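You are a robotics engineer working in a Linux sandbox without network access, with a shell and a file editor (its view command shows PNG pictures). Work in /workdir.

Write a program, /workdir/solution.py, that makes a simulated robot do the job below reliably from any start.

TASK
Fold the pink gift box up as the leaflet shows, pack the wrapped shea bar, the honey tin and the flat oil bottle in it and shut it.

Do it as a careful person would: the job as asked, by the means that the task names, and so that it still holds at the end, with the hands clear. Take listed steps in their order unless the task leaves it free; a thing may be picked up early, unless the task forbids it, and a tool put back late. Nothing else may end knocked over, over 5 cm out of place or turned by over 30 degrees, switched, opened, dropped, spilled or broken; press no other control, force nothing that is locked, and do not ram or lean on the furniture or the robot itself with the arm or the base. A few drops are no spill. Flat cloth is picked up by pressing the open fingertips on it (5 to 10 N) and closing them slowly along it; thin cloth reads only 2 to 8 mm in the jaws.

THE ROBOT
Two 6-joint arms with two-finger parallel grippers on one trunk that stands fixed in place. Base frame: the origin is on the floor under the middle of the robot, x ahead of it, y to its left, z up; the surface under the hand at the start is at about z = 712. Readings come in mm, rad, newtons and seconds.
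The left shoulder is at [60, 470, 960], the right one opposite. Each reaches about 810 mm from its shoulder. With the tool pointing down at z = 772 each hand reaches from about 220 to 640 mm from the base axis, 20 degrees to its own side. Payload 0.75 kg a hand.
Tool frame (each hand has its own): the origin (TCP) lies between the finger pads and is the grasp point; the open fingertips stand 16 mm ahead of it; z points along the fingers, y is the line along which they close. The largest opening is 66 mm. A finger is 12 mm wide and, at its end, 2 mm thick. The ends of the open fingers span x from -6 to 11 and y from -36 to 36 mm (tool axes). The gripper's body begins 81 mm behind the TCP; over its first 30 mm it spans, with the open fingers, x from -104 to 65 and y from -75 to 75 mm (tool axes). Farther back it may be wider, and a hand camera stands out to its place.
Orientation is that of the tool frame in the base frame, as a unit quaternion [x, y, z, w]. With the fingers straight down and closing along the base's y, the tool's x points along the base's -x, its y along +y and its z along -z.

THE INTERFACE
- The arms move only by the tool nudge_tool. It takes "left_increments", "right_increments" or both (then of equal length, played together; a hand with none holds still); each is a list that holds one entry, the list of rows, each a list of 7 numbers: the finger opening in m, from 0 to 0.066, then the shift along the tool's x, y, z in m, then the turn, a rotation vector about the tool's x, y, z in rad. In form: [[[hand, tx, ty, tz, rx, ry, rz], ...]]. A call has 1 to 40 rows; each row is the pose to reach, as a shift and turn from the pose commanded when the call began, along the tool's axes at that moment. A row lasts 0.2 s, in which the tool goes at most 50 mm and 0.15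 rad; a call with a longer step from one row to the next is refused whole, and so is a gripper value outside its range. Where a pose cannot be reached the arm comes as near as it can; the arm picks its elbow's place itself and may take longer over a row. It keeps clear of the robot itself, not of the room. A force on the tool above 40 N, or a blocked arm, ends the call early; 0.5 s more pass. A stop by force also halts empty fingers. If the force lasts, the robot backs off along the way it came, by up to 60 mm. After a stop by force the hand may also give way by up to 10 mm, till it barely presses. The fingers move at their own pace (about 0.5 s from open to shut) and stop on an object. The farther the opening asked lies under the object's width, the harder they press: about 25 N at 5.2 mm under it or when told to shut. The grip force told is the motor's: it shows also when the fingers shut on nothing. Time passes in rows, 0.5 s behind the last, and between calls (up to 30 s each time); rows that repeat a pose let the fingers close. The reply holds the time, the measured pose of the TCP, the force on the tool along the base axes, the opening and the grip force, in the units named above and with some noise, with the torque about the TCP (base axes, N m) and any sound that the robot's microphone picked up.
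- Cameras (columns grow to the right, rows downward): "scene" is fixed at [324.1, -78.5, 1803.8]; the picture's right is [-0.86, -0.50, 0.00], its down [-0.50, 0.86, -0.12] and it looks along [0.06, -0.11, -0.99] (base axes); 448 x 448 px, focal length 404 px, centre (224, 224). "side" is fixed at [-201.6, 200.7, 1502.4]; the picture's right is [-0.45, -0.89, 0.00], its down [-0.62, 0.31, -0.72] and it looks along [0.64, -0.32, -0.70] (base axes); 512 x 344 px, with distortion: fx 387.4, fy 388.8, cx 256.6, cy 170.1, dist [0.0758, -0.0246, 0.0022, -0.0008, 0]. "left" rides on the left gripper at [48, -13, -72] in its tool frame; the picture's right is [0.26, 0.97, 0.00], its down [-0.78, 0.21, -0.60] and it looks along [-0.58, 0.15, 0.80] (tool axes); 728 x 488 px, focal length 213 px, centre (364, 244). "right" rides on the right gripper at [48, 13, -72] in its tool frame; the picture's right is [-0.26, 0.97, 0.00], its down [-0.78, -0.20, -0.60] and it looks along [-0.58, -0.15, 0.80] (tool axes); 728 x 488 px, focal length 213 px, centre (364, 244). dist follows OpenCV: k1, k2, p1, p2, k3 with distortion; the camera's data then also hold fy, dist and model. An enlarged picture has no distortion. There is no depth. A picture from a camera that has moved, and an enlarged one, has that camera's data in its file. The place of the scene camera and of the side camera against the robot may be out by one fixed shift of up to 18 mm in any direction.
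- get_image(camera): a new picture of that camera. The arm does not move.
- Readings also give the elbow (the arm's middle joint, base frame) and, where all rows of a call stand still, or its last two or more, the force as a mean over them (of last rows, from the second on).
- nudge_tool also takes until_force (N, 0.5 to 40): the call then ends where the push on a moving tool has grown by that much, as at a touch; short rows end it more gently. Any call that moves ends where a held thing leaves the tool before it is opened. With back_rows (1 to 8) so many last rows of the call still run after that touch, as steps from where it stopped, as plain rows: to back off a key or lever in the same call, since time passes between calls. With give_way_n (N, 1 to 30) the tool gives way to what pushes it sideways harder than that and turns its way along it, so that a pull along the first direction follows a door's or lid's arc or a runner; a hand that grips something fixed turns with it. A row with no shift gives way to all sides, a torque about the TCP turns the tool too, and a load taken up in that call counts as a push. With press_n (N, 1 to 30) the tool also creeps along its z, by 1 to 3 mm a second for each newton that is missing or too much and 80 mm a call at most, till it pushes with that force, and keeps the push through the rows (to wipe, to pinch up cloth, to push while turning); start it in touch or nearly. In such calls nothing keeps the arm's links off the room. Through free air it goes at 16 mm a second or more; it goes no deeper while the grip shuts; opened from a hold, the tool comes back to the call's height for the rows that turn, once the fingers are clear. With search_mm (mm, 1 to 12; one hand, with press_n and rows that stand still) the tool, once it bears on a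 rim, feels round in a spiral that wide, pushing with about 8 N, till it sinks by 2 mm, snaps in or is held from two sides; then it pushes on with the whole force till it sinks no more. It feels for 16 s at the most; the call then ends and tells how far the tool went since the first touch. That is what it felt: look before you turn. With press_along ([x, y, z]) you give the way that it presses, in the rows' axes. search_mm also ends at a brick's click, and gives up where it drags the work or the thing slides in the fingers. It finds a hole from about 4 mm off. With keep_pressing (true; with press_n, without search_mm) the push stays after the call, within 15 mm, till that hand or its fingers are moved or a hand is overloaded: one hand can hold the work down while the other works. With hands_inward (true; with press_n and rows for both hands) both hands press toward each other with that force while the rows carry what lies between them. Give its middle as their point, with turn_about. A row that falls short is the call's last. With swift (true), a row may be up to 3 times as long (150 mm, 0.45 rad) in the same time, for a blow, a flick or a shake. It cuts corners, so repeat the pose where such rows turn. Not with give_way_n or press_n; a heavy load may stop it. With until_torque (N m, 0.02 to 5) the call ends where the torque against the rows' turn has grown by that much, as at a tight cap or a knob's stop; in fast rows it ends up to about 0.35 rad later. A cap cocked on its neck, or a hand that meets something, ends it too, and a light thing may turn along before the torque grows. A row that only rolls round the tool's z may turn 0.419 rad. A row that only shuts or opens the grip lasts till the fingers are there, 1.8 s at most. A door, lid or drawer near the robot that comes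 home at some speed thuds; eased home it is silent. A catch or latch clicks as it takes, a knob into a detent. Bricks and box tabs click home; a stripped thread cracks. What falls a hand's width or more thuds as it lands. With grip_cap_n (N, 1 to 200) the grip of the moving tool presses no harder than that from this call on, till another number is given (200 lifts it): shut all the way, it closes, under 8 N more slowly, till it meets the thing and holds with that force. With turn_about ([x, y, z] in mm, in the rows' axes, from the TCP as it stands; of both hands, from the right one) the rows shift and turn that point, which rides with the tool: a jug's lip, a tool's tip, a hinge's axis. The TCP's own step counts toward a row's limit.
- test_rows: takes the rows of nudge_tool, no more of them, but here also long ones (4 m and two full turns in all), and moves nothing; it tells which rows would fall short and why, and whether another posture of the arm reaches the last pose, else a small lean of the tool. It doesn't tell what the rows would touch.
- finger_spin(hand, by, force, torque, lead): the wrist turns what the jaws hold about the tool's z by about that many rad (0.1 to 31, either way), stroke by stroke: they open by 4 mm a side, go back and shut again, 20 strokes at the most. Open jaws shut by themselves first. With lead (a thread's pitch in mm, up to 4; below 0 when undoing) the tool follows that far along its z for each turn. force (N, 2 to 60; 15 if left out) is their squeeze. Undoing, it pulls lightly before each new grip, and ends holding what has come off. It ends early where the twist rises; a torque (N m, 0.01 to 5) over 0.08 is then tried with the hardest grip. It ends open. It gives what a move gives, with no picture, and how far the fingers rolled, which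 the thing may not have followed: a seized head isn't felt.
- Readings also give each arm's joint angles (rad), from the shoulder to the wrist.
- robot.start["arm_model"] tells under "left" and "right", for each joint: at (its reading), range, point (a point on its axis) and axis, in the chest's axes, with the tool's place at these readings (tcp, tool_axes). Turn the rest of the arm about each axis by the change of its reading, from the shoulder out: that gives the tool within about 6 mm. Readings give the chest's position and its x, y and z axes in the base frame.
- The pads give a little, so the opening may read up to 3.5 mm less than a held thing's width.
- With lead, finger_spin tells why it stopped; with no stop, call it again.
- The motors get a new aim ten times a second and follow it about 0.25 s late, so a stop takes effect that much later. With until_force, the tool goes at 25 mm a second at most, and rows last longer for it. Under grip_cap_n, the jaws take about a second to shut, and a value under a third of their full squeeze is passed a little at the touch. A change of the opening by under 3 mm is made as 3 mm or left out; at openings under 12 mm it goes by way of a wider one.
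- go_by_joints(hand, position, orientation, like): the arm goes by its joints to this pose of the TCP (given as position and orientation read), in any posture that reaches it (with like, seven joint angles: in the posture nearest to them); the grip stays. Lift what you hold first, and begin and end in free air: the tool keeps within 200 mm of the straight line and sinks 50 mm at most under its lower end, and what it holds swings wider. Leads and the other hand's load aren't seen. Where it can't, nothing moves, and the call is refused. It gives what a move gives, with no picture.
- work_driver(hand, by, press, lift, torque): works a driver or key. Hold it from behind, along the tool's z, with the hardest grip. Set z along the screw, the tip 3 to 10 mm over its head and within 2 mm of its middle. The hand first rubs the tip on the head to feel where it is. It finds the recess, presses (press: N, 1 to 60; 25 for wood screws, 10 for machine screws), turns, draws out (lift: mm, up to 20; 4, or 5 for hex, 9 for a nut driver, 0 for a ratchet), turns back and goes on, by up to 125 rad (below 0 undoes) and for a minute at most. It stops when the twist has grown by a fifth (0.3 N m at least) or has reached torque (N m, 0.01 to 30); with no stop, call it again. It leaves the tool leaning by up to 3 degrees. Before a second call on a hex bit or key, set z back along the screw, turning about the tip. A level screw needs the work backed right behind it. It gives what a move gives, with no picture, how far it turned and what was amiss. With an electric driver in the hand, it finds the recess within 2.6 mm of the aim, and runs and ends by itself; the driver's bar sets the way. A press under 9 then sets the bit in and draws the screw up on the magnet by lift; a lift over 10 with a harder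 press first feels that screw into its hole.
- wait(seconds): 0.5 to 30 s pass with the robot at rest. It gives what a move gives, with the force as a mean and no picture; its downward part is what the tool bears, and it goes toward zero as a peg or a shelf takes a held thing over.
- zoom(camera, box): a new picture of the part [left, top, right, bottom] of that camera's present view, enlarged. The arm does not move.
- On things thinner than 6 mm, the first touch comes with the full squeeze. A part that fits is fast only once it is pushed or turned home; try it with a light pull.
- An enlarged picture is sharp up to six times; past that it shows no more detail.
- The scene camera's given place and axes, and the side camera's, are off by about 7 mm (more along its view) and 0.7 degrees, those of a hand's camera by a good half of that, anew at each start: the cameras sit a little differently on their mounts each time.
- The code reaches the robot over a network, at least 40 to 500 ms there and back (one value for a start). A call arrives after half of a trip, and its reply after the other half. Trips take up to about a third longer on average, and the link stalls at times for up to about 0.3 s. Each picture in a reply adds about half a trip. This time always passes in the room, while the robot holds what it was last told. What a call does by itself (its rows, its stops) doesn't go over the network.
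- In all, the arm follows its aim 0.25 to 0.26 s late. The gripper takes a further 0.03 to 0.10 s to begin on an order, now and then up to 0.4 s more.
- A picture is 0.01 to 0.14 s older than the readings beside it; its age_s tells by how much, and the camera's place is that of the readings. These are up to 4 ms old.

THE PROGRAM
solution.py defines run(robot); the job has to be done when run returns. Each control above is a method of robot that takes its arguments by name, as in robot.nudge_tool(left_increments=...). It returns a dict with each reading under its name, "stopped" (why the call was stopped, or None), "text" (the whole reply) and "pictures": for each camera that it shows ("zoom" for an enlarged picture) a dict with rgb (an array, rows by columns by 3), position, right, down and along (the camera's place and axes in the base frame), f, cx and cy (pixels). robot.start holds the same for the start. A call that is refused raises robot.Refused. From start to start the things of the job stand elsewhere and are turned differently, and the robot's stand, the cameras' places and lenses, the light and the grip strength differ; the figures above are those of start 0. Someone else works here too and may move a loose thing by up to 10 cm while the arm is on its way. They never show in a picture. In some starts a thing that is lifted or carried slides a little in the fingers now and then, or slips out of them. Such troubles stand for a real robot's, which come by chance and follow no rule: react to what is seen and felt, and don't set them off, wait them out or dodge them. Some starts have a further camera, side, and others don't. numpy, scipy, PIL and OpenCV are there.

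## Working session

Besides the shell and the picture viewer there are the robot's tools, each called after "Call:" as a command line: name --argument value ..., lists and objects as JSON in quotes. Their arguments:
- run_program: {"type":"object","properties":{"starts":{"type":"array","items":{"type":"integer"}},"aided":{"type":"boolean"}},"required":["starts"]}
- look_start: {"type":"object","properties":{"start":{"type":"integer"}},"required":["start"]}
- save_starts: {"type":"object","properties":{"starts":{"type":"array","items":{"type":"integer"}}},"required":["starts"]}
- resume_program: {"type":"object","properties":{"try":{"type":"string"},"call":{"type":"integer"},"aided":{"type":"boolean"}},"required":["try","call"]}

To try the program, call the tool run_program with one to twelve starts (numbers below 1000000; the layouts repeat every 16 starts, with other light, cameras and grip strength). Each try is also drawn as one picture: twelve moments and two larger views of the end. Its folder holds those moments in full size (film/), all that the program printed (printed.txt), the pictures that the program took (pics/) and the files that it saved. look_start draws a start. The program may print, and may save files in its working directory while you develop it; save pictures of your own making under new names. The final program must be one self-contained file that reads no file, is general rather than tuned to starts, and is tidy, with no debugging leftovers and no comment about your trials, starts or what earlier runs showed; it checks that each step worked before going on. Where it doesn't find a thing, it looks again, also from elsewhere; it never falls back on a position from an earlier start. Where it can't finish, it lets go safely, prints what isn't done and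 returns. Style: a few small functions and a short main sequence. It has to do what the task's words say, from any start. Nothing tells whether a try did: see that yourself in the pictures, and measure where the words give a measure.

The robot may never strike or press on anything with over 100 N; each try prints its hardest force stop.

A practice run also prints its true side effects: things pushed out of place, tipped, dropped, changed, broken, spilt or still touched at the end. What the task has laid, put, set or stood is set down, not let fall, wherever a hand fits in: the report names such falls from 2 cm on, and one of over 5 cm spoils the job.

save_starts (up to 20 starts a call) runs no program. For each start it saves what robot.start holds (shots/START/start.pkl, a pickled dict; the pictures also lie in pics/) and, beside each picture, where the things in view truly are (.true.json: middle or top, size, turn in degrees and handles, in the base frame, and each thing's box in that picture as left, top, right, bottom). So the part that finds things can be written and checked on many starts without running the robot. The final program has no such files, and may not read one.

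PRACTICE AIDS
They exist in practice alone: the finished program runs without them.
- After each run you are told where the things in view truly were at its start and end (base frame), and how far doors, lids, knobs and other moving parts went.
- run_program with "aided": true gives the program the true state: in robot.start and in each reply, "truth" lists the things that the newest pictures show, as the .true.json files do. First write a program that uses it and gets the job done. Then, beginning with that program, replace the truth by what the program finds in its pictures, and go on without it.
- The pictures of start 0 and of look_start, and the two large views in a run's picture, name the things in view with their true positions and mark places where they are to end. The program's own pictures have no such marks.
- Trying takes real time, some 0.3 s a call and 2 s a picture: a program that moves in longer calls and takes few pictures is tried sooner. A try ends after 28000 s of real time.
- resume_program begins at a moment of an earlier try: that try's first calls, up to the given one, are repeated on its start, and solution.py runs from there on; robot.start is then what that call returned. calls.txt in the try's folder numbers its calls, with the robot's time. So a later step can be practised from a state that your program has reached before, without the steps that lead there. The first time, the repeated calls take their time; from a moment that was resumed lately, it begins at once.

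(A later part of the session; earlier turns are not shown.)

```bash
cd /workdir && cat src/h_carry.py src/z_main.py
```

```text
def grip_pose(place, yaw, tilt, sideways, grip):
    """Fingers on both sides of a thing on the table, tilted about the line along which they close."""
    R = spin(UP, yaw) @ spin([0, 1, 0], sideways) @ spin([1, 0, 0], tilt) @ axes(-UP, np.array([1, 0, 0]))
    return np.r_[place, TABLE + 13 + 0.3 * abs(sideways)] + 6 * R[:, 2], R, grip


def clearance(pose, points):
    """How far fingers and hand keep from the points, and the hand from low things on the table."""
    tip, R, grip = pose
    x, y, z = ((points - tip) @ R).T
    fingers = np.max([z, abs(y) - grip / 2 - 2 + 0.4 * z, x - 8, 0.36 * z - x - 9], axis=0)
    body = np.max([z + 78, abs(y) - 75, x - 62, -x - 107], axis=0)
    return min(fingers.min(), body.min(), (tip + (BODY - TIP) @ R.T)[:, 2].min() - TABLE - 22)


def obstacles(rig, item):
    """Points on the box and on the other things to pack."""
    tops = [rim(other.footprint())[:, :3] + (TABLE + 20) * UP for other in rig.items if other is not item]
    return np.vstack([rig.box.rims(), *tops])


def best_grip(arm, item, place, yaw, tilt, sideways, points):
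    """A pose within reach and clear of the points that holds the thing there, at any turn if none is given."""
    yaws = [yaw] if yaw is not None and item.symmetry > 1 else azimuth(arm.points[1][:2] - place) + np.arange(0, 180, 30)
    for side in sorted({0, sideways, -sideways}, key=abs):
        poses = [grip_pose(place, y + flip, tilt, side, item.width + 7) for y in yaws for flip in (0, 180)]
        poses = [pose for pose in poses if arm.stretch(pose) < 1 and clearance(pose, points) > -1]
        merits = [min(arm.room([pose, (pose[0] + 60 * UP, *pose[1:])]), 0.3, 0.1 + clearance(pose, points) / 50) for pose in poses]
        if max(merits, default=0) > 0.04:
            return poses[np.argmax(merits)]
    return None


def plan_move(rig, item, goals):
    """The arm and its poses at both ends for moving a thing to the first goal (place, turn) that the least tilt reaches."""
    points = obstacles(rig, item)
    tilts = sorted(product((0, 10, -10, 20, -20, 28, -28, 36, -36, 44), (0, 8)), key=lambda t: abs(t[0]) + 3 * t[1])
    for tilt, arm in product(tilts, rig.arms):
        pick = best_grip(arm, item, item.place, item.yaw, *tilt, points)
        for goal in goals if pick else ():
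            put = best_grip(arm, item, *goal, *tilt, points)
            if put:
                return arm, pick, put
    return None


def sweep(box):
    """Points that the box covers on its way to the workplace, and where a finger comes at its front."""
    raised = Box(*SIDE_PLACE.origin[:2], SIDE_PLACE.yaw, {**box.angles, **dict.fromkeys(SIDES, 80)})
    boxes = [box.towards(SIDE_PLACE, share) for share in np.linspace(0, 1, 16)]
    boxes += [raised.towards(WORKPLACE, share) for share in (0.5, 1)]
    return np.vstack([b.cover() for b in boxes] + [WORKPLACE.at(x, -200)[:2] for x in (-54, 0)])


def distance(a, b):
    """The least distance between two sets of points."""
    return np.linalg.norm(np.atleast_2d(a)[:, None] - b, axis=2).min()


def free_spots(rig, view, item, taken):
    """Goals on the bare table, away from the points taken and from the other things, the nearest first."""
    others = np.array([other.place for other in rig.items if other is not item])
    spots = [np.array(spot) for spot in product(range(260, 661, 20), range(-300, 281, 20))]
    spots = [spot for spot in spots if distance(spot, taken) > 68 and distance(spot, others) > 76]
    bare = view.bare(spots, 46)
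    return [(spot, None) for spot in sorted(compress(spots, bare), key=lambda spot: np.linalg.norm(spot - item.place))]


def realigned(pose, item, was):
    """A grip pose that follows the thing from where it was thought to lie to where it is now seen."""
    place, yaw = was
    swing = (item.yaw - yaw + 90) % 180 - 90 if item.symmetry > 1 else 0
    tip, R, grip = swung(pose, np.r_[place, 0], UP, swing)
    return tip + np.r_[item.place - place, 0], R, grip


def take(rig, arm, item, pose):
    """Looks closely at the thing from just above it and grips it; returns the pose of the grip."""
    was, item.boxed = (item.place, item.yaw), False
    rig.travel(arm, pose[0] + 48 * UP, pose[1], 66)
    if not item.find(rig.picture(arm), was[0], 62, ()) or np.linalg.norm(item.place - was[0]) > 16:
        raise Failed(f"the {item.name} is no longer where it was")
    tip, R, _ = realigned(pose, item, was)
    rig.move(arm, tip + 28 * UP, R, min(66, item.width + 13), speed=12, hold=1)
    rig.guarded(arm, arm.line(tip, speed=6), rows=6)
    rig.move(arm, grip=0, hold=5, grip_cap_n=14)
    if not -6 < arm.width - item.width < 4:
        raise Failed(f"the {item.name} is not in the fingers")
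    return tip, R, pose[2]


def hugging(path, points):
    """A path lifted just enough for the hand and what it holds to pass over the points."""
    def passes(tip, R, grip):
        under = points[np.linalg.norm((points - tip)[:, :2], axis=1) < 52, 2]
        return under.max(initial=TABLE) < tip[2] - 18 and clearance((tip, R, grip), points) > 0

    lifts = [next((z for z in range(0, 200, 5) if passes(tip + z * UP, R, grip)), 200) for tip, R, grip in path]
    steps = abs(np.arange(len(path))[:, None] - np.arange(len(path)))
    return [(tip + z * UP, R, grip) for z, (tip, R, grip) in zip((lifts - 12 * np.maximum(steps - 1, 0)).max(1), path)]


def set_down(rig, arm, item, pose):
    """Carries the thing low to its goal and lets go once it stands."""
    tip, R, grip = pose
    start, end = (np.r_[point[:2], TABLE + 30] for point in (arm.aim[0], tip))
    path = hugging([(start, *arm.aim[1:])] + arm.across(start, end, R, 0, speed=18), obstacles(rig, item))
    arm.push = 0 * UP
    rig.play({arm: arm.line(path[0][0], speed=7) + path + path[-1:]})
    if abs(arm.width - item.width) > 7:
        raise Failed(f"the {item.name} has slipped from the fingers")
    item.boxed = (abs(rig.box.local(tip[:2])) < 80).all()
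    tip = tip + item.boxed * CARD * UP
    rig.guarded(arm, arm.line(tip + 7 * UP, speed=8))
    if rig.touch(arm, tip, R, 0)[2] > 12:
        raise Stopped(f"the {item.name} has met something")
    arm.push = 0 * UP
    rig.move(arm, grip=grip, hold=3)
    rig.move(arm, arm.aim[0] + 30 * UP, speed=8)


def leaning(arm, point, way, least):
    """The least lean towards a side, from the given one on, at which the arm reaches a point."""
    poses = [lean(azimuth(way), tilt, roll) for tilt in range(least, 46, 5) for roll in (180, 0)]
    return max(poses, key=lambda R: min(0.06, arm.room([(point + 40 * UP, R, 66), (point, R, 66)])))


def drag(rig, arm, point, way, force):
    """Slides what lies under a point a little way along the table, with the fingertips pressed on it."""
    rig.press(arm, point, leaning(arm, point, arm.points[1] - point, 15), 20, force)
    rig.move(arm, arm.aim[0] + 55 * way, speed=8)
    rig.withdraw(arm)


def relocate(rig, view, item, goals):
    """Moves a thing to one of the goals or, where no grip reaches both, first to a handier place."""
    move = plan_move(rig, item, goals)
    if not move:
        spots = free_spots(rig, view, item, np.vstack([rig.box.cover(), item.place]))
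        move = plan_move(rig, item, sorted(spots, key=lambda goal: np.linalg.norm(goal[0] - [400, 60]))[:60])
    if move:
        arm, pick, put = move
        pick = take(rig, arm, item, pick)
        try:
            set_down(rig, arm, item, put)
        except Stopped:
            set_down(rig, arm, item, pick)
    else:
        arm = min(rig.arms, key=lambda arm: np.linalg.norm(arm.points[1][:2] - item.place))
        drag(rig, arm, np.r_[item.place, TABLE + 19], unit(np.r_[arm.points[1][:2] - item.place, 0]), 8)


def clear_the_way(rig):
    """Sets aside the things that lie where the blank has to go."""
    for _ in range(8):
        view = find_items(rig)
        taken = sweep(rig.box)
        in_the_way = [item for item in rig.items if distance(rim(item.footprint())[:, :2], taken) < 22]
        if not in_the_way:
            return
        relocate(rig, view, in_the_way[0], free_spots(rig, view, in_the_way[0], taken))
    raise Failed(f"the {in_the_way[0].name} stays in the way")


STEPS = [(calibrate, "finding the blank"), (clear_the_way, "making room for the blank"),
         (fetch_blank, "bringing the blank within reach"), (fold_sides, "raising the sides"),
         (fold_ears, "turning the ears in"), (lock_front, "locking the front wall"),
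         (crease_lid, "creasing the lid's wings and flap"), (raise_back, "raising the back wall"),
         (pack, "packing the gifts"), (shut_lid, "shutting the lid")]


def attempt(rig, step, what):
    """Does a step, letting go and beginning it anew if it fails; returns whether it got done."""
    for _ in range(6):
        try:
            step(rig)
            return True
        except (Failed, rig.robot.Refused) as trouble:
            print(f"Trouble {what}: {trouble}")
            rig.let_go()
    return False


def run(robot):
    rig = Rig(robot)
    for done, (step, what) in enumerate(STEPS):
        if not attempt(rig, step, what):
            print("Not done: " + ", ".join(what for _, what in STEPS[done:]))
            return
    rig.park(*rig.arms)
    print("The box is folded, packed and shut.")
```

```bash
cd /workdir && cat src/i_fold.py
```

```text
def hold(rig, arm, y, least=15, grip=66):
    """Pins the box to the table on its middle line, the wrist leaning out of the other hand's way."""
    point = rig.box.at(0, y, CARD)
    rig.press(arm, point, leaning(arm, point, rig.box.way(0, -arm.side), least), grip, 15)


def straddling(anchor, out, R, tilt, width, grip=None):
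    """One fingertip on the anchor and the other that far outward, with the hand tilted inward."""
    swing = spin(np.cross(out, UP), tilt)
    tip = anchor + swing @ out * width / 2 + 2 * np.sin(np.radians(max(tilt, 0))) * UP
    return tip, swing @ R, width if grip is None else grip


def stance(rig, arm, name, inset):
    """The best way to straddle a crease: its leeway, the anchor, the way out, the hand's axes and its greatest tilt."""
    box, options = rig.box, []
    out = box.way(*PANELS[name][2])
    for top, foot, roll in product((30, 24, 18), FLAPS[name][1], (np.eye(3), FLIP)):
        anchor, R = box.at(*foot, CARD) - inset * out, axes(-UP, out) @ roll
        leeway = rig.leeway(arm, [straddling(anchor, out, R, tilt, 66) for tilt in (-5, 12, top)])
        options.append((leeway, anchor, out, R, top))
        if leeway > 0.05:
            break
    return max(options, key=lambda option: min(option[0], 0.05) + option[4] / 1000)


def pin(rig, arm, anchor, out, R, height):
    """Pins the card with one fingertip while the other stands on the table at a flap's edge; returns the anchor."""
    rig.travel(arm, *straddling(anchor + 6 * out + (18 + height) * UP, out, R, -5, 66))
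    anchor = anchor + rig.touch(arm, *straddling(anchor + 6 * out + 2.8 * UP, out, R, -5, 66), 6)
    arm.push = -2 * UP
    rig.move(arm, *straddling(anchor - 2 * out + 2.2 * UP, out, R, -4.5, 66), speed=3, hold=1)
    anchor = anchor + out * (out @ (arm.pose()[0] - arm.aim[0]) - 3)
    arm.push = -22 * UP
    rig.play({arm: [straddling(anchor, out, R, -3, 66)] * 2})
    return anchor


def close_over(rig, arm, anchor, out, R, tilt, last, seconds):
    """Shuts the jaws step by step around the pinning fingertip while the flap yields, and lets its crease set."""
    for _ in range(8):
        goal = max(last, arm.width - 9)
        if arm.width > last + 2 and arm.squeeze < 3.5:
            rig.play({arm: [straddling(anchor, out, R, tilt, (arm.width + 2 * goal) / 3, goal - 2)] * 2}, grip_cap_n=8)
    rig.call("wait", seconds=seconds)


def release(rig, arm, anchor, out, R, tilt):
    """Unpins the card, lets the flap spring back as the jaws open, and draws the hand away."""
    arm.push = 0 * UP
    rig.move(arm, straddling(anchor + 2 * UP, out, R, tilt, arm.width)[0], grip=arm.width, hold=1)
    widths = np.linspace(arm.width, 66, 3 + int((66 - arm.width) / 8))[1:]
    rig.play({arm: [straddling(anchor + (4 + (width - arm.width) / 10) * UP, out, R, tilt, width) for width in widths]})
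    rig.move(arm, spared(arm.aim[0] - 24 * arm.aim[1][:, 2] + 20 * UP, arm.aim[1], 3), speed=15)


def stroke(rig, arm, name, angle):
    """Pins the card behind a crease with one fingertip and lifts the flap's edge with the other by tilting the hand."""
    length = FLAPS[name][0]
    reach, rise = length * along(angle)
    inset = min(64 - reach, 34)
    _, planned, out, R, top = stance(rig, arm, name, inset)
    anchor, path = pin(rig, arm, planned, out, R, rise), []
    inset -= max(0, (anchor - planned) @ out)
    for tilt in (*np.linspace(-2.7, -2, 5), *np.linspace(1, top, 6)):
        lead = np.arcsin(min(0.7, (rise + inset * along(tilt)[1]) / length))
        width = length * np.cos(lead) + inset * along(tilt)[0] - 2
        path.append(straddling(anchor, out, R, tilt, width, width - 10))
    rig.play({arm: path}, grip_cap_n=10.5 if angle < 19 else 8)
    if angle > 19 and name != "inner":
        close_over(rig, arm, anchor, out, R, top, inset * along(110)[1] / along(110 - top)[1] + 4, 2)
    release(rig, arm, anchor, out, R, top)


def crease(rig, arm, name, angle):
    """Pins the card with one fingertip and bends a standing flap far over with the other."""
    length = FLAPS[name][0]
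    inset = min(length + 3, 60 - length * along(angle)[0])
    _, anchor, out, R, top = stance(rig, arm, name, inset)
    rig.travel(arm, *straddling(anchor + 60 * UP, out, R, 0, 66))
    anchor = anchor + rig.touch(arm, *straddling(anchor, out, R, 0, 66))
    arm.push = -20 * UP
    rig.play({arm: [straddling(anchor, out, R, tilt, 66) for tilt in np.linspace(0, top, 7)]})
    bend = 132 if name == "flap" else 162  # the lid's flap keeps some spring, which holds the lid shut
    close_over(rig, arm, anchor, out, R, top, inset * along(bend)[1] / along(bend - top)[1], 5 if name in SIDES else 1)
    release(rig, arm, anchor, out, R, top)


def fold_flap(rig, arm, name, least):
    """Works a flap up until it stays at that angle or more."""
    for _ in range(9):
        box = look(rig, arm, name)
        angle = box.angles[name] + (box.angles["top"] if name == "inner" else 0)
        if angle >= least:
            return
        if angle < 45:
            stroke(rig, arm, name, max(angle, 0))
        else:
            crease(rig, arm, name, angle)
            least -= 1.5
    raise Failed("a flap does not stay up")


def pinch_and_lead(rig, arm, path, opening, parting):
    """Takes a standing panel by its faces at the first pose, leads it along the rest and lets it go."""
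    tip, R, _ = path[0]
    rig.travel(arm, tip - 38 * R[:, 2], R, opening)
    rig.guarded(arm, arm.line(tip, speed=10) + [(tip, R, opening)], rows=6)
    rig.play({arm: path[:1] * 4}, grip_cap_n=20)
    rig.play({arm: path + path[-1:]})
    rig.withdraw(arm, parting)


def slide(rig, place):
    """Takes the box by a standing side and slides it to a place."""
    arm = rig.right
    rig.park(rig.left)
    for _ in range(5):
        box = look(rig, arm)
        if box.near(place, 10, 3):
            return
        sides = [sx for sx in (1, -1) if box.angles["side", sx] >= min(50, max(map(box.angles.get, SIDES)))]
        ways = [(goal, [(*box.towards(place, share).on(("side", sx), [sx * 116, y, 0], {("side", sx): 90},
                                                       axes([-sx, 0, 0], UP) @ roll), 0) for share in np.linspace(0, goal, 22)])
                for goal in (1, 0.5) for sx in sides for y in (0, 30, -30) for roll in (np.eye(3), FLIP)]
        goal, path = max(ways, key=lambda way: min(0.05, arm.room(way[1][::3])))
        pinch_and_lead(rig, arm, path, 66, 56)
        there = box.towards(place, goal)
        rig.tracker.assume(Tracker.PLACE, [*there.origin[:2], there.yaw])
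    raise Failed("the blank does not come to its place")


def look_after(rig, arm, place):
    """Measures the box with one hand's camera, and slides it back first if it has strayed from its place."""
    rig.park(rig.other(arm))
    if not look(rig, arm).near(place, 30, 12):
        slide(rig, place)
        rig.park(rig.other(arm))
        look(rig, arm)
    return rig.box


def fetch_blank(rig):
    """Draws the blank nearer if need be, raises one side as a handle and slides it within reach of both hands."""
    arm = rig.right
    rig.park(rig.left)
    for _ in range(5):
        box = look(rig, arm)
        leeways = {side: min(stance(rig, arm, side, 16)[0], 0.1) + box.angles[side] / 1000 for side in SIDES}
        if box.origin[0] < 412 and max(leeways.values()) > 0.02:
            fold_flap(rig, arm, max(SIDES, key=leeways.get), 55)
            return slide(rig, SIDE_PLACE)
        way = unit(SIDE_PLACE.origin - box.origin)
        drag(rig, arm, box.at(0, 40, CARD), way, 15)
        rig.tracker.assume(Tracker.PLACE, [*(box.origin + 40 * way)[:2], box.yaw])
    raise Failed("neither side of the blank is within reach")


def fold_sides(rig):
    look_after(rig, rig.left, SIDE_PLACE)
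    hold(rig, rig.left, -150)
    for side in SIDES:
        fold_flap(rig, rig.right, side, 86)


def fold_ear(rig, arm, sx, sy):
    """Takes an ear by its faces and turns it far in, so that it rests across the side."""
    ear, side = ("ear", sx, sy), ("side", sx)
    for _ in range(4):
        box = look(rig, arm, ear)
        if box.angles[ear] > 77:
            return
        stages = through([(90, box.angles[ear]), (88, 75), (86, 157)], 11)
        stages = [*stages, *stages[-1:].repeat(12, 0), *stages[:-9:-1]]
        tool = axes([-sx, -0.1 * sy, 0], UP)
        path = [(*box.on(ear, [117.5 * sx, 99 * sy, 0], {side: a, ear: b}, tool), 0) for a, b in stages]
        pinch_and_lead(rig, arm, arm.best_roll(path), 40, 18)
        rig.tracker.assume(ear, 85)
    raise Failed("an ear does not stay in")


def fold_ears(rig):
    slide(rig, WORKPLACE)
    for arm, sy, pinned in ((rig.right, 1, -150), (rig.left, -1, 190)):
        look_after(rig, rig.other(arm), WORKPLACE)
        hold(rig, rig.other(arm), pinned)
        for sx in (1, -1):
            fold_ear(rig, arm, sx, sy)


def rolling(box, wall, bend, tilt, beyond, opened):
    """One fingertip on the inner wall as it rolls in; opened, the other stands that far beyond the front wall's foot."""
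    out, facing = box.way(0, -1), wall + bend
    u, z = (48.1 * along(wall) + 6.9 * along(wall + bend * (0.2 + bend / 600)) + 46 * along(facing)
            + 2.5 * along(facing - 90) - 14 * along(max(facing, 113 + tilt)))
    width, swing = (beyond - u) * opened, spin(np.cross(out, UP), tilt)
    return box.at(-60, -71.7 - u, CARD / 2 + max(z, 2)) + swing @ out * width / 2, swing @ axes(-UP, out), width


def propping(box, wall):
    """Open jaws, the outer finger against the top of the front wall."""
    u, z = 48.1 * along(wall) + 3 * along(wall - 90) - 14 * along(max(wall, 55))
    return straddling(box.at(-60, -71.7 - u, max(z, 3)), box.way(0, 1), axes(-UP, box.way(0, -1)), 35, 66)


def roll_path(box):
    """Path of a hand that raises the front wall, flat or half folded, and rolls the inner wall over it and down."""
    out, front, bent = box.way(0, -1), min(box.angles["front"], 82), box.angles["top"] + box.angles["inner"]
    down = [rolling(box, *stage) for stage in through([(82, 98, 0, 16, 1), (82, 135, 0, 12, 1), (88, 178, 0, 3, 1)], (6, 8))[:-1]]
    if front + bent > 115:
        path = [propping(box, wall) for wall in np.linspace(front - 8, 85, 10)]
        tip, R, grip = path[0]
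        return [(tip - far * R[:, 2], R, grip) for far in (55, 40, 30, 20, 10, 0)] + path + between(path[-1], down[4], 8) + down[5:]
    stages = [(max(wall, front), min(bent + more, 88), tilt, 0, 0)
              for wall, more, tilt in ((0, 0, -30), (24, 16, -30), (55, 22, -28), (82, 32, -8))]
    path = [rolling(box, *stage) for stage in through([*stages, (82, 98, 0, 16, 1)], (5, 5, 6, 6))[:-1]]
    tip, R, grip = path[0]
    return [(tip + far * out + max(far - 10, 0) * UP, R, grip) for far in (20, 15, 10, 7, 4, 0)] + path + down


def roll_front_in(rig, box):
    """With the left hand, rolls the inner wall over the ears, and draws the box a little nearer by the doubled wall."""
    arm = rig.left
    path = arm.best_roll(roll_path(box))
    rig.travel(arm, *path[0])
    rig.play({arm: path[:14]}, grip_cap_n=200)
    rig.follow(arm, path[14:-4])
    arm.push = -8 * UP
    rig.play({arm: [(box.at(-60, -68.3, 18), path[-1][1], 0)] * 4})
    arm.push = 0 * UP
    rig.play({arm: [(arm.pose()[0], *arm.aim[1:])] * 4}, grip_cap_n=8)
    rig.withdraw(rig.right)
    there = box.towards(LAST_PLACE, 1)
    rig.move(arm, there.at(-60, -68.3, arm.aim[0][2] - TABLE - 2), there.R @ box.R.T @ arm.aim[1], speed=4, hold=2)
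    rig.tracker.assume(Tracker.PLACE, [*there.origin[:2], there.yaw])
    for name in LOCKED:
        rig.tracker.assume(name, {"top": 60, "inner": 120}.get(name, 89))


def bear_down(rig, arm, top, inward):
    """Presses on the front wall's top, harder and harder while the fingers stay on it, and lifts them again."""
    rig.move(arm, top + 10 * UP, speed=15, hold=1)
    rig.move(arm, top + 3 * UP, speed=3, hold=1)
    for force in (10, 16, 20, 23, 26, 28, 30, 32):
        if arm.trail() < 10 and arm.force[2] < 33.5:
            arm.push = force * (inward * (not rig.clicks) - UP)
            rig.move(arm, hold=2)
            rig.call("wait", seconds=2)
    rig.call("wait", seconds=5)
    arm.push = 0 * UP
    rig.play({arm: [(arm.pose()[0], *arm.aim[1:])] * 2})
    rig.move(arm, np.r_[arm.aim[0][:2], TABLE + 72], speed=6)


def press_tabs_home(rig):
    """With the right hand, presses on the front wall's top until both tabs have clicked into their slots."""
    arm = rig.right
    box = look(rig, arm)
    rig.travel(arm, box.at(62, 10, 85), lean(azimuth(box.way(1, 0)), 25, 270), 0, over=TABLE + 80)
    rig.move(arm, box.at(62, -66, 72))
    for y in (-66.5, -66.5, -64, -69):
        if not rig.clicks:
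            bear_down(rig, arm, box.at(62, y, 52), box.way(0, 1) * (0.4 if rig.left.width > 12 else 0.1))
    rig.move(arm, box.at(62, 10, 85))


def lock_front(rig):
    if not rig.clicks:
        if not rig.right.push.any():
            look(rig, rig.right, "front", "inner")
            hold(rig, rig.right, 190)
        if rig.box.angles["front"] < 12:
            fold_flap(rig, rig.left, "inner", 22)
        box = look_after(rig, rig.right, WORKPLACE)
        hold(rig, rig.right, 35, least=35, grip=12)
        roll_front_in(rig, box)
        press_tabs_home(rig)
        rig.park(rig.right)
        rig.withdraw(rig.left, 30)
    if not rig.clicks:
        raise Failed("the front wall's tabs have not taken")
    for name in LOCKED:
        rig.tracker.assume(name, 89)
    if look(rig, rig.left, "front").angles["front"] < 80:
        rig.clicks = 0
        raise Failed("the front wall does not stand")


def crease_lid(rig):
    look_after(rig, rig.left, LAST_PLACE)
    hold(rig, rig.left, 0)
    for name, least in ((("wing", 1), 86), (("wing", -1), 86), ("flap", 69)):
        fold_flap(rig, rig.right, name, least)


def lift_lid(rig):
    """Lifts the lid by one of its wings, so that it stays high enough for fingers to get under it."""
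    arm = rig.right
    for _ in range(3):
        box = look(rig, arm, "back")
        if box.angles["back"] + box.angles["lid"] > 15:
            return
        stages = through([(0, 0), (15, 4), (35, 4), (60, 4)], 4)
        stages = [*stages, *stages[-1:].repeat(3, 0), *stages[:4:-1]]
        tool = spin([1, 0, 0], -40) @ axes(-UP, np.array([1, 0, 0]))
        paths = [[(*box.on("lid", [82.5 * sx, 189.5, 18], {"back": a, "lid": b}, tool @ roll), 0) for a, b in stages]
                 for sx in (1, -1) for roll in (np.eye(3), FLIP)]
        pinch_and_lead(rig, arm, max(paths, key=lambda path: rig.leeway(arm, path)), 30, 20)
        rig.tracker.assume("back", 21)
    raise Failed("the lid does not stay up")


def behind_lid(box, back, lid, r=97, off=4, tilt=35):
    """Open fingertips on the lid's outer face, r from its crease."""
    return box.on("lid", [0, 119.5 + r, -off], {"back": back, "lid": lid})[0], lean(azimuth(box.way(0, 1)), tilt, 180), 66


def swing_lid(rig, box, *stages):
    """Reaches under the lid with the right hand and pushes it up through the stages; returns the path taken."""
    low = np.clip(box.angles["back"] + box.angles["lid"] - 15, 6.5, 70)
    path = [behind_lid(box, *stage) for stage in through([(low, 0, 160, 6, 42), (low, 0, 113, 6, 42), *stages], 4)]
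    clear = box.on("lid", [0, 310, -6], {"back": low, "lid": 0})[0]
    rig.travel(rig.right, clear, *path[0][1:])
    rig.guarded(rig.right, rig.right.line(*path[0], speed=15) + path)
    return path


def raise_back(rig):
    if not rig.left.push.any():
        look_after(rig, rig.left, LAST_PLACE)
        hold(rig, rig.left, 0)
    lift_lid(rig)
    path = swing_lid(rig, rig.box, (45, 5, 85, 6, 50), (70, 7, 45, 5, 52), (92, 8, 15, 4, 48))
    rig.call("wait", seconds=3)
    rig.play({rig.right: path[::-1]})
    rig.withdraw(rig.right)
    rig.tracker.assume("back", 40)
    if look(rig, rig.right, "back", "lid").angles["back"] < 25:
        raise Failed("the back wall has not taken its crease")


def packed(box, item, slack):
    """Whether a thing was set down near its slot and lies clear of where the lid's wings and flap come down."""
    x, y = box.local(item.footprint()).T
    near = item.boxed and np.linalg.norm(box.local(item.place) - item.slot) < slack
    return near and abs(x).max() < 75 and -58 < y.min() and y.max() < 70


def pack(rig):
    for _ in range(9):
        view = find_items(rig)
        if all(packed(rig.box, item, 25) for item in rig.items):
            return
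        outside = [item for item in rig.items if not packed(rig.box, item, 11)]
        item = min(outside, key=lambda item: np.linalg.norm(item.place - rig.box.origin[:2]))
        box = look_after(rig, rig.left, LAST_PLACE)
        relocate(rig, view, item, [(box.at(*item.slot)[:2], box.yaw)])
    raise Failed(f"the {outside[0].name} is not in its place")


def brace_front(rig, box):
    """Sets the left fingertips against the front wall, so that the box cannot slide away from a push on its lid."""
    out = box.way(0, -1)
    tip, R, grip = rig.left.best_roll([(box.at(0, -73, 38), spin(np.cross(out, UP), -42) @ axes(-UP, out), 0)])[0]
    rig.travel(rig.left, tip + 15 * out, R, grip)
    rig.move(rig.left, tip, speed=3, hold=1)


def tuck_flap(rig, box):
    """Bends the flap in with the left fingertips while the right ones lower the lid, until the flap is behind the wall."""
    left, right = rig.arms

    def on_flap(lid, flap):
        return box.on("flap", [0, 278.4, -3], {"back": 90, "lid": lid, "flap": flap})[0], left.aim[1], 0

    rig.move(right, *behind_lid(box, 90, 58), speed=6)
    rig.move(left, box.at(0, -88, 55), speed=8)
    rig.move(left, box.at(0, -90, 82), speed=8)
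    rig.move(right, *behind_lid(box, 90, 65), speed=6)
    for flap in (90, 110, 130):
        rig.move(left, *on_flap(65, flap), speed=5, hold=1)
    for lid, flap in ((68, 127), (71, 124), (74, 120), (76, 115)):
        rig.play({left: [on_flap(lid, flap)] * 2, right: [behind_lid(box, 90, lid + 1)] * 2})
    rig.move(left, box.at(0, -100, 66), speed=10)


def shut_lid(rig):
    arm = rig.right
    rig.park(rig.left)
    box = look(rig, arm, "back", "lid")
    if box.angles["back"] + box.angles["lid"] < 160:
        box = look_after(rig, rig.left, LAST_PLACE)
        brace_front(rig, box)
        swing_lid(rig, box, (45, 10, 112, 6, 50), (70, 28, 108, 5, 42), (88, 50, 100, 4, 35))
        tuck_flap(rig, box)
    else:
        rig.travel(arm, *behind_lid(box, 90, 65))
    rig.guarded(arm, [behind_lid(box, 90, lid) for lid in (78, 81, 84, 86, 88, 89, 90, 90, 90)])
    rig.call("wait", seconds=10)
    rig.move(arm, *behind_lid(box, 90, 84), speed=1)
    rig.withdraw(arm)
    for name in ("back", "lid", "flap"):
        rig.tracker.assume(name, 89)
    rig.park(rig.left)
    rig.call("wait", seconds=10)
    angles = look(rig, arm, "back", "lid").angles
    if angles["back"] + angles["lid"] < 174:
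        raise Failed("the lid has sprung open")
```

```bash
cd /workdir && cat dev/h2.py; cat dev/b2.sh; cat /tmp/t5.py; cat /tmp/t7.py
```

```text
# ---------------------------------------------------------------- development harness
import builtins,pickle,re,sys,time,traceback
np.set_printoptions(precision=1, suppress=True, linewidth=220)
_LOG=open('log.txt','w'); _LOG2=open('log2.txt','w')
def log2(*a,**k): builtins.print(*a,**k,file=_LOG2,flush=True)
def print(*a,**k): builtins.print(*a,**k,file=_LOG,flush=True); log2(*a,**k)
SHORT={('side',-1):('left side','LS'),('side',1):('right side','RS'),('ear',-1,-1):('left front ear','LFE'),('ear',1,-1):('right front ear','RFE'),('ear',-1,1):('left back ear','LBE'),('ear',1,1):('right back ear','RBE'),'front':('front wall','FW'),'top':('wall top','WT'),'inner':('inner wall','IW'),'back':('back wall','BW'),'lid':('lid','LID'),'flap':('lid flap','FLAP'),('wing',-1):('left lid wing','LW'),('wing',1):('right lid wing','RW')}
D=dict(n=0,clock=0,seen={},last={},step=0); _T0=time.time()
def tang(k):
    t=D['seen'].get('pink gift box '+SHORT[k][0]); return t and t['now']
def tr(full=True):
    b=D['seen'].get('pink gift box'); cur={}
    if b: cur['box']='(%d %d %d y%d t%d)'%(*b['centre'],b['yaw'],b['tilt'])
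    cur.update({k:'%s=%d'%(v[1],round(tang(k))) for k,v in SHORT.items() if tang(k) is not None})
    for k in('honey tin','flat oil bottle','wrapped shea bar'):
        t=D['seen'].get(k)
        if t and not full: cur[k]='%s(%d %d %d y%d t%d)'%(k.split()[-1],*t['centre'],t.get('yaw',0),t.get('tilt',0))
    last=D['last']
    if not full: D['last']=cur
    return ' '.join(v for k,v in cur.items() if (full and not v.endswith('=0')) or (not full and last.get(k)!=v))
def save(g):
    d=dict(D=D,state=g.tracker.state,cov=g.tracker.cov,arms=[a.__dict__ for a in g.arms],items=[(i.place,i.yaw,i.boxed) for i in g.items],
           rest={k:v for k,v in g.__dict__.items() if isinstance(v,(int,float,bool,tuple)) and k!='arms'})
    with open('states.pkl','ab') as f: pickle.dump(d,f)
_call=Rig.call
def call(g,tool,**k):
    try: r=_call(g,tool,**k)
    except g.robot.Refused as e: D['n']+=1; print('   REFUSED',tool,e); raise
    D['n']+=1; D['clock']=r.get('clock',D['clock']); D['seen'].update({x['name']:x for x in r.get('truth') or []})
    m=[l for l in r['text'].split('\n') if not re.match('clock|left_|right_|chest |(left|right) joints allow|[0-9.]+ times|taken|stopped in|stops so far|$',l)]
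    if m and tool not in('zoom','get_image'): print('   TEXT',D['n'],[l[:150] for l in m])
    return r
Rig.call=call
_play=Rig.play
def play(g,paths,**o):
    try: _play(g,paths,**o)
    finally:
        for a in paths:
            p,R=a.pose(); b=g.box; f=sys._getframe(1); names=[]
            while len(names)<2: 
                if f.f_code.co_name not in('move','wrapped'): names.append(f.f_code.co_name)
                f=f.f_back
            log2(D['n'],a.name[0].upper(),'%.0fs'%D['clock'],'/'.join(names),(p-b.origin)@b.R,'e',(p-a.aim[0])@b.R,'F',np.round(a.force).astype(int),'w',a.width,'%.0fN'%a.squeeze,tr(False))
Rig.play=play
_fit=Tracker.fit
def fit(T,view,loose=()):
    ok=_fit(T,view,loose); (log2 if ok else print)('   fit',D['n'],ok,'%d/%d in %.2f ar %.2f s %.0f'%T.quality); return ok
Tracker.fit=fit
_update=Tracker.update
def update(T,views,loose=()):
    with open('looks.pkl','ab') as f: pickle.dump(dict(n=D['n'],state=T.state.copy(),cov=T.cov.copy(),loose=loose,truth={k:tang(k) for k in SHORT},box=D['seen'].get('pink gift box'),
        views=[(v.arm and v.arm.name,v.reading,v.given[0]) for v in views]),f)
    return _update(T,views,loose)
Tracker.update=update
def est(g,loose):
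    b=g.box; t=D['seen'].get('pink gift box'); s='(%d %d y%.0f)'%(*b.origin[:2],b.yaw)
    if t:
        s+=' err %s %.1f'%(b.origin[:2]-t['centre'][:2],(b.yaw-t['yaw']+180)%360-180)
    for k in CREASES:
        if k in loose or (tang(k) is not None and abs(tang(k)-b.angles[k])>6): s+=' %s=%.0f'%(SHORT[k][1],b.angles[k])+('/%.0f'%tang(k) if tang(k) is not None else '')
    return s
def wrap(name):
    f=globals()[name]
    def wrapped(g,*a,**k):
        save(g); n=D['n']; lab=' '.join(x.name.split()[-1] if isinstance(x,(Arm,Item)) else SHORT[x][1] if isinstance(x,(str,tuple)) and all(isinstance(y,(str,int)) for y in x) and x in SHORT else '%.0f'%x if isinstance(x,(int,float)) else '' for x in a)
        try: r=f(g,*a,**k)
        except Exception as e: print(n,name,lab,'RAISED',repr(e)[:120],tr()); raise
        more=''
        if name=='look': more=est(g,a[1:])
        elif name in('find_items','take','set_down','drag'):
            for i in g.items if name=='find_items' else [x for x in a if isinstance(x,Item)]:
                t=D['seen'].get(i.name); more+=' %s s%.2f'%(i.name.split()[-1],i.score)+(' %s%s t%d'%(np.round(t['centre']).astype(int),np.round(i.place-t['centre'][:2]).astype(int) if name!='set_down' else '',t.get('tilt',0)) if t else ' %s'%i.place)
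            if name!='find_items': more+=' w%.1f'%a[0].width
        elif name in('press_tabs_home','roll_front_in','swing_lid','tuck_flap','press_lid'): more=tr()
        print(n,'%ds'%D['clock'],name,lab.strip(),more); return r
    globals()[name]=wrapped
for _n in 'look stroke crease pinch_and_lead take set_down drag hold roll_front_in press_tabs_home swing_lid tuck_flap find_items'.split(): wrap(_n)
def resume(robot,run,n):
    f=open('/workdir/runs/%s/states.pkl'%run,'rb')
    while True:
        d=pickle.load(f)
        if d['D']['n']==n: break
    start=robot.start; first=pickle.load(open('/workdir/runs/%s/start.pkl'%run,'rb')); pickle.dump(first,open('start.pkl','wb'))
    class B: start=first
    g=Rig(B); g.robot=robot; g.__dict__.update(d['rest']); D.update(d['D']); k=len(d['state']); g.tracker.state[:k]=d['state']; g.tracker.cov[:k,:k]=d['cov']
    for a,x in zip(g.arms,d['arms']): a.__dict__.update({k:v for k,v in x.items() if k not in('error','range')})
    for i,x in zip(g.items,d['items']): i.place,i.yaw=x[:2]; i.boxed=x[-1] if len(x)>2 else False; i.score=0
    return g
def attempt(rig,step,what,tries=[4]):
    for _ in range(tries[0]):
        try: step(rig); return True
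        except (Failed,rig.robot.Refused) as t: print('Trouble',what,str(t)[:100]); rig.let_go()
    return False
def go(robot,frm=None,until=99,step=None,tries=2):
    attempt.__defaults__[0][0]=tries
    if frm: g=resume(robot,*frm)
    else: pickle.dump(robot.start,open('start.pkl','wb')); g=Rig(robot); D['seen'].update({x['name']:x for x in robot.start.get('truth') or []})
    try:
        for i,(s,what) in enumerate(STEPS):
            if (D['step'] if step is None else step)<=i<=until:
                D['step']=i; save(g); print('=====',i,s.__name__,'call',D['n'],'%ds'%D['clock'],'real %ds'%(time.time()-_T0),tr())
                if not attempt(g,s,what): print('GAVE UP'); break
        else: g.park(*g.arms)
    except Exception: print(traceback.format_exc())
    D['step']+=1; save(g); print('===== end call',D['n'],'%ds'%D['clock'],'real %ds'%(time.time()-_T0),tr())
#!/bin/sh
# build solution.py from src, the harness and the arguments of go()
cd /workdir; cat src/*.py dev/h2.py > solution.py; echo "def run(robot): go(robot,$1)" >> solution.py; python3 -m py_compile solution.py
import pickle,sys; sys.path.insert(0,'/tmp')
from sol import *
np.set_printoptions(precision=2,suppress=True,linewidth=200)
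T=pickle.load(open('/tmp/takes.pkl','rb')); seen=set(); rng=np.random.default_rng(0)
def hp(x,step,s): return x-cv2.GaussianBlur(x,(0,0),s/step) if s else x
def score(it,v,place,yaw,reach,s,mask,step=1.0,wy=1):
    L=it.likeness(yaw,step); half=len(L)//2
    seen=cv2.GaussianBlur(tones(v.plan(v.rgb,place,(half+reach+12)*step,step,TABLE+20)),(0,0),1/step)
    seen=hp(seen,step,s)[12:-12,12:-12]*np.float32([1,wy]); L=hp(L,step,s)*np.float32([1,wy])
    m=None
    if mask is not None:
        m=drawn([it.outline@spin(UP,yaw)[:2,:2].T/step+half+.5],L.shape[:2]); m=cv2.dilate(m,np.ones((2*mask+1,)*2)).astype(np.float32)
    return np.nan_to_num(cv2.matchTemplate(seen,L,cv2.TM_CCOEFF_NORMED,mask=m)).max()
S=[]
for t in T:
    key=(t['run'],t['item'],tuple(np.round(t['place']/8)))
    if key in seen or not t['run'].startswith('082'): continue
    seen.add(key); v=View.__new__(View); v.__dict__.update(t)
    if (t['run'][-2:],t['n']) in(('32',34),('28',787)): continue
    S.append((t,v,[along(rng.uniform(0,360))*rng.uniform(22,60) for _ in range(6)]))
for s,mask,wy in ((0,None,1),(0,2,1),(6,None,1),(6,2,1),(4,2,1),(4,0,1),(4,2,.5),(3,1,.5)):
    row=''
    for k in range(3):
        it=gifts()[k]
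        pos=np.array([max(score(it,v,t['place'],t['yaw']+d,7,s,mask,wy=wy) for d in(-4,0,4)) for t,v,o in S if t['item']==k])
        neg=np.array([max(score(it,v,t['place']+x,t['yaw']+d,7,s,mask,wy=wy) for d in(-4,0,4)) for t,v,o in S if t['item']==k for x in o])
        row+=' | pos %s neg %s'%(np.sort(pos)[[0,1,len(pos)//2]],np.percentile(neg,[50,90,100]))
    print(s,mask,wy,row)
import pickle,sys,time; sys.path.insert(0,'/tmp')
from sol import *
np.set_printoptions(precision=2,suppress=True,linewidth=200)
T=pickle.load(open('/tmp/overs.pkl','rb')); seen=set()
Ls={}; W=[1,1]
import sol
def tones(rgb):
    logs=np.log(np.float32(rgb)+20); return np.dstack([logs[...,1],W[0]*(logs[...,1]-logs[...,2]),W[1]*(logs[...,0]-logs[...,1])])
sol.tones=tones
def best(it,seen,step,yaws):
    out=None
    for yaw in yaws:
        if (it.name,yaw,W[1]) not in Ls: Ls[it.name,yaw,W[1]]=it.likeness(yaw,step)
        L=Ls[it.name,yaw,W[1]]; r=np.pad(cv2.matchTemplate(seen,L,cv2.TM_CCOEFF_NORMED),len(L)//2)
        out=r if out is None else np.maximum(out,r)
    return out
res={}
for t in T:
    key=(t['run'],tuple(np.round(np.array([x['centre'] for x in t['true']])/15).ravel()))
    if key in seen or (t['run'][-2:]=='31' and t['n']>60) or (t['run'][-2:]=='19' and t['n']>915): continue
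    seen.add(key); v=View(dict(rgb=t['rgb'],f=t['f'],cx=t['centre'][0],cy=t['centre'][1],position=t['position'],right=t['axes'][:,0],down=t['axes'][:,1],along=t['axes'][:,2])); mid=np.array([450,10])
    g=np.arange(-340,341,2); P=np.dstack(np.meshgrid(g+mid[0],g+mid[1]))
    for mode in((1,1.5),(1.5,3)):
        rgb=v.rgb; W[:]=mode
        S=cv2.GaussianBlur(tones(v.plan(rgb,mid,340,2,TABLE+20)),(0,0),.5)
        for k,it in enumerate(gifts()):
            r=best(it,S,2,range(0,it.symmetry,10)); d=np.linalg.norm(P-t['true'][k]['centre'][:2],axis=2)
            other=np.min([np.linalg.norm(P-x['centre'][:2],axis=2) for x in t['true']],axis=0)
            j=np.argmax(r*(other>45)); j2=np.argmax(r*(d>45)*(other<=45))
            res.setdefault((mode,k),[]).append((r[d<45].max(),r.ravel()[j],t['run'][-2:],t['n'],P.reshape(-1,2)[j],r.ravel()[j2]))
for key,r in res.items():
    r.sort(key=lambda x:x[0]); print(key,len(r),'pos',[('%.2f'%x[0],x[2],x[3]) for x in r[:4]],'med %.2f'%r[len(r)//2][0])
    r.sort(key=lambda x:-x[1]); print('      neg',[('%.2f'%x[1],x[2],x[3],tuple(x[4].tolist())) for x in r[:3]],'med %.2f'%r[len(r)//2][1],'least margin',['%.2f'%m for m in sorted(x[0]-x[1] for x in r)[:4]],'rivals',['%.2f'%m for m in sorted(x[0]-x[5] for x in r)[:3]])
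```

```bash
cd /workdir && cat dev/overs.py dev/takes.py; ls -la /tmp/*.pkl; for s in 25 26 28 29 30 31 32 34; do echo "--- $s"; grep -E "=====|Trouble|GAVE|Trace|Error" runs/082_start$s/log.txt | cut -c1-200 | grep -vE "===== [0-7] " ; done
```

```text
# collects the overviews of find_items() from full runs -> /tmp/overs.pkl
import pickle,sys,glob,re,json,os; sys.path.insert(0,'/tmp')
from sol import *
from PIL import Image
out=[]
for run in sorted(glob.glob('/workdir/runs/078_*')+glob.glob('/workdir/runs/082_*')+sys.argv[1:]):
    calls=[l.split() for l in open(run+'/calls.txt') if l[0].isdigit()]
    pn=[int(c[0]) for c in calls if c[-1] in('get_image','zoom')]
    pics=sorted(glob.glob(run+'/pics/*.png'),key=lambda f:int(os.path.basename(f).split('_')[0]))
    pics=[p for p in pics if not os.path.basename(p).startswith('000_')]
    st={}
    f=open(run+'/states.pkl','rb')
    try:
        while True: d=pickle.load(f); st[d['D']['n']]=d
    except EOFError: pass
    for l in open(run+'/log.txt'):
        m=re.match(r'(\d+) (?:\d+s )?find_items',l)
        if not m: continue
        n=int(m[1]); i=next(i for i,c in enumerate(pn) if c>n); later=[k for k in st if k>=pn[i]]
        if not later: continue
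        d=st[min(later)]; j=json.load(open(pics[i][:-3]+'json')); j['rgb']=np.array(Image.open(pics[i]).convert('RGB'))
        v=View(j); v.place(d['state'][-6:] if run.split('/')[-1]>'08' else np.zeros(6))
        out.append(dict(run=os.path.basename(run),n=n,pic=pics[i],rgb=v.rgb,position=v.position,axes=v.axes,f=v.f,centre=v.centre,true=[d['D']['seen'].get(it.name) for it in gifts()]))
pickle.dump(out,open('/tmp/overs.pkl','wb')); print(len(out))
# collects the close looks of take() from full runs -> /tmp/takes.pkl
import pickle,sys,glob,re,json,os; sys.path.insert(0,'/tmp')
from sol import *
from PIL import Image
out=[]
for run in sorted(glob.glob('/workdir/runs/078_*')+glob.glob('/workdir/runs/082_*')+sys.argv[1:]):
    calls=[l.split() for l in open(run+'/calls.txt') if l[0].isdigit()]
    pn=[int(c[0]) for c in calls if c[-1] in('get_image','zoom')]
    pics=sorted(glob.glob(run+'/pics/*.png'),key=lambda f:int(os.path.basename(f).split('_')[0]))
    pics=[p for p in pics if not os.path.basename(p).startswith('000_')]
    assert len(pics)==len(pn),(run,len(pics),len(pn))
    st={}
    f=open(run+'/states.pkl','rb')
    try:
        while True: d=pickle.load(f); st[d['D']['n']]=d
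    except EOFError: pass
    first=pickle.load(open(run+'/start.pkl','rb'))
    class B: start=first
    for l in open(run+'/log.txt'):
        m=re.match(r'(\d+) (?:\d+s )?take (left|right) (\w+)',l)
        if not m: continue
        n=int(m[1]); d=st[n]; g=Rig(B); k=len(d['state']); g.tracker.state[:k]=d['state']
        i=next(i for i,c in enumerate(pn) if c>n); j=json.load(open(pics[i][:-3]+'json')); j['rgb']=np.array(Image.open(pics[i]).convert('RGB'))
        arm=g.left if m[2]=='left' else g.right
        s=arm.side; C=np.column_stack([[0.26*s,0.97,0],[-0.78,0.205*s,-0.6],[-0.58,0.15*s,0.8]]); C=Rotation.from_matrix(C).as_matrix()
        R=Rotation.from_matrix(np.column_stack([j[k] for k in('right','down','along')])@C.T).as_matrix(); p=np.array(j['position'])-R@[48,-13*s,-72]
        e=arm.error.copy(); arm.error[:]=0; arm.q=arm.posture(p+R@TIP,R); arm.error[:]=e; arm.read=(p,R)
        v=View(j,arm); idx=[it.name.split()[-1] for it in g.items].index(m[3])
        t=d['D']['seen'].get(g.items[idx].name); b=d['D']['seen']['pink gift box']
        out.append(dict(run=os.path.basename(run),n=n,pic=pics[i],rgb=v.rgb,position=v.position,axes=v.axes,f=v.f,centre=v.centre,item=idx,place=d['items'][idx][0],yaw=d['items'][idx][1],true=t,failed='RAISED' in l))
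pickle.dump(out,open('/tmp/takes.pkl','wb')); print(len(out))
-rw-r--r-- 1 agent agent 57891838 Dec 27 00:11 /tmp/006_start15.pkl
-rw-r--r-- 1 agent agent 57888571 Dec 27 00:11 /tmp/006_start3.pkl
-rw-r--r-- 1 agent agent 50679443 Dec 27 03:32 /tmp/items.pkl
-rw-r--r-- 1 agent agent  2909181 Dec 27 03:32 /tmp/mean.pkl
-rw-r--r-- 1 agent agent 62703382 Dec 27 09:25 /tmp/overs.pkl
-rw-r--r-- 1 agent agent 83180399 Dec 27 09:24 /tmp/takes.pkl
--- 25
Trouble creasing the lid's wings and flap a flap does not stay up
===== 8 pack call 928 2152s real 1275s (367 7 713 y179 t0) LS=89 RS=89 LFE=90 RFE=90 LBE=85 RBE=85 FW=89 WT=85 IW=94 BW=42 FLAP=72 LW=85 RW=89
===== 9 shut_lid call 1002 2352s real 1352s (367 7 713 y179 t0) LS=89 RS=89 LFE=90 RFE=90 LBE=85 RBE=85 FW=89 WT=85 IW=94 BW=42 FLAP=72 LW=85 RW=89
===== end call 1048 2477s real 1400s (367 7 713 y180 t0) LS=89 RS=89 LFE=90 RFE=90 LBE=90 RBE=90 FW=89 WT=85 IW=94 BW=90 LID=91 FLAP=90 LW=88 RW=89
--- 26
===== 8 pack call 868 2222s real 1226s (379 -10 713 y178 t0) LS=89 RS=89 LFE=90 RFE=90 LBE=85 RBE=85 FW=89 WT=87 IW=92 BW=43 FLAP=71 LW=86 RW=90
Trouble packing the gifts the flat oil bottle is no longer where it was
Trouble packing the gifts the flat oil bottle is no longer where it was
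Trouble packing the gifts the flat oil bottle is no longer where it was
GAVE UP
===== end call 930 2394s real 1292s (379 -10 713 y178 t0) LS=89 RS=89 LFE=90 RFE=90 LBE=85 RBE=85 FW=89 WT=87 IW=92 BW=43 FLAP=71 LW=86 RW=90
--- 28
===== 8 pack call 744 1896s real 1070s (385 -9 713 y178 t0) LS=89 RS=89 LFE=90 RFE=90 LBE=85 RBE=85 FW=89 WT=86 IW=94 BW=43 FLAP=79 LW=90 RW=87
Trouble packing the gifts the flat oil bottle is no longer where it was
Trouble packing the gifts the flat oil bottle is no longer where it was
Trouble packing the gifts the flat oil bottle is no longer where it was
GAVE UP
===== end call 829 2124s real 1160s (388 -13 713 y179 t0) LS=89 RS=89 LFE=90 RFE=90 LBE=84 RBE=85 FW=89 WT=86 IW=94 BW=37 FLAP=79 LW=90 RW=87
--- 29
Trouble making room for the blank the honey tin has slipped from the fingers
===== 8 pack call 798 1937s real 1079s (386 -12 713 y178 t0) LS=89 RS=89 LFE=90 RFE=90 LBE=86 RBE=86 FW=89 WT=86 IW=93 BW=42 FLAP=75 LW=89 RW=92
Trouble packing the gifts the wrapped shea bar is no longer where it was
Trouble packing the gifts the wrapped shea bar is no longer where it was
Trouble packing the gifts the wrapped shea bar is no longer where it was
GAVE UP
===== end call 842 2045s real 1123s (386 -12 713 y178 t0) LS=89 RS=89 LFE=90 RFE=90 LBE=86 RBE=86 FW=89 WT=86 IW=93 BW=42 FLAP=75 LW=89 RW=92
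--- 30
===== 8 pack call 761 1777s real 1031s (380 -7 713 y177 t0) LS=89 RS=89 LFE=90 RFE=90 LBE=85 RBE=85 FW=89 WT=87 IW=92 BW=42 FLAP=74 LW=90 RW=86
Trouble packing the gifts the flat oil bottle is no longer where it was
Trouble packing the gifts the flat oil bottle is no longer where it was
Trouble packing the gifts the flat oil bottle is no longer where it was
GAVE UP
===== end call 835 1961s real 1115s (376 -8 713 y177 t0) LS=89 RS=89 LFE=90 RFE=90 LBE=85 RBE=85 FW=89 WT=87 IW=92 BW=42 FLAP=74 LW=90 RW=86
--- 31
Trouble making room for the blank the flat oil bottle is not to be seen
Trouble making room for the blank the flat oil bottle is not to be seen
Trouble making room for the blank the flat oil bottle is not to be seen
GAVE UP
===== end call 133 366s real 152s (432 -93 713 y178 t0)
--- 32
Trouble making room for the blank the honey tin is no longer where it was
Trouble bringing the blank within reach stopped in row 3 (right hand): the held thing left the tool; the commanded pose is now the measured 
===== 8 pack call 930 2294s real 1301s (382 -16 713 y180 t0) LS=89 RS=89 LFE=90 RFE=90 LBE=85 RBE=85 FW=90 WT=78 IW=101 BW=42 FLAP=71 LW=89 RW=89
===== 9 shut_lid call 1007 2510s real 1380s (380 -16 713 y180 t0) LS=89 RS=89 LFE=90 RFE=90 LBE=85 RBE=85 FW=90 WT=78 IW=101 BW=42 FLAP=71 LW=89 RW=89
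===== end call 1052 2635s real 1427s (381 -16 713 y-180 t0) LS=89 RS=89 LFE=90 RFE=90 LBE=89 RBE=89 FW=90 WT=78 IW=101 BW=87 LID=92 FLAP=87 LW=89 RW=88
--- 34
===== 8 pack call 786 2083s real 1168s (383 -10 713 y179 t0) LS=89 RS=89 LFE=90 RFE=90 LBE=85 RBE=85 FW=89 WT=85 IW=94 BW=43 FLAP=74 LW=90 RW=90
Trouble packing the gifts the honey tin has slipped from the fingers
===== 9 shut_lid call 863 2297s real 1254s (382 -11 713 y179 t0) LS=89 RS=89 LFE=90 RFE=90 LBE=85 RBE=85 FW=89 WT=85 IW=94 BW=42 FLAP=74 LW=90 RW=90
===== end call 910 2428s real 1312s (382 -12 713 y179 t0) LS=89 RS=89 LFE=90 RFE=90 LBE=89 RBE=89 FW=89 WT=85 IW=94 BW=87 LID=91 FLAP=88 LW=90 RW=90
```

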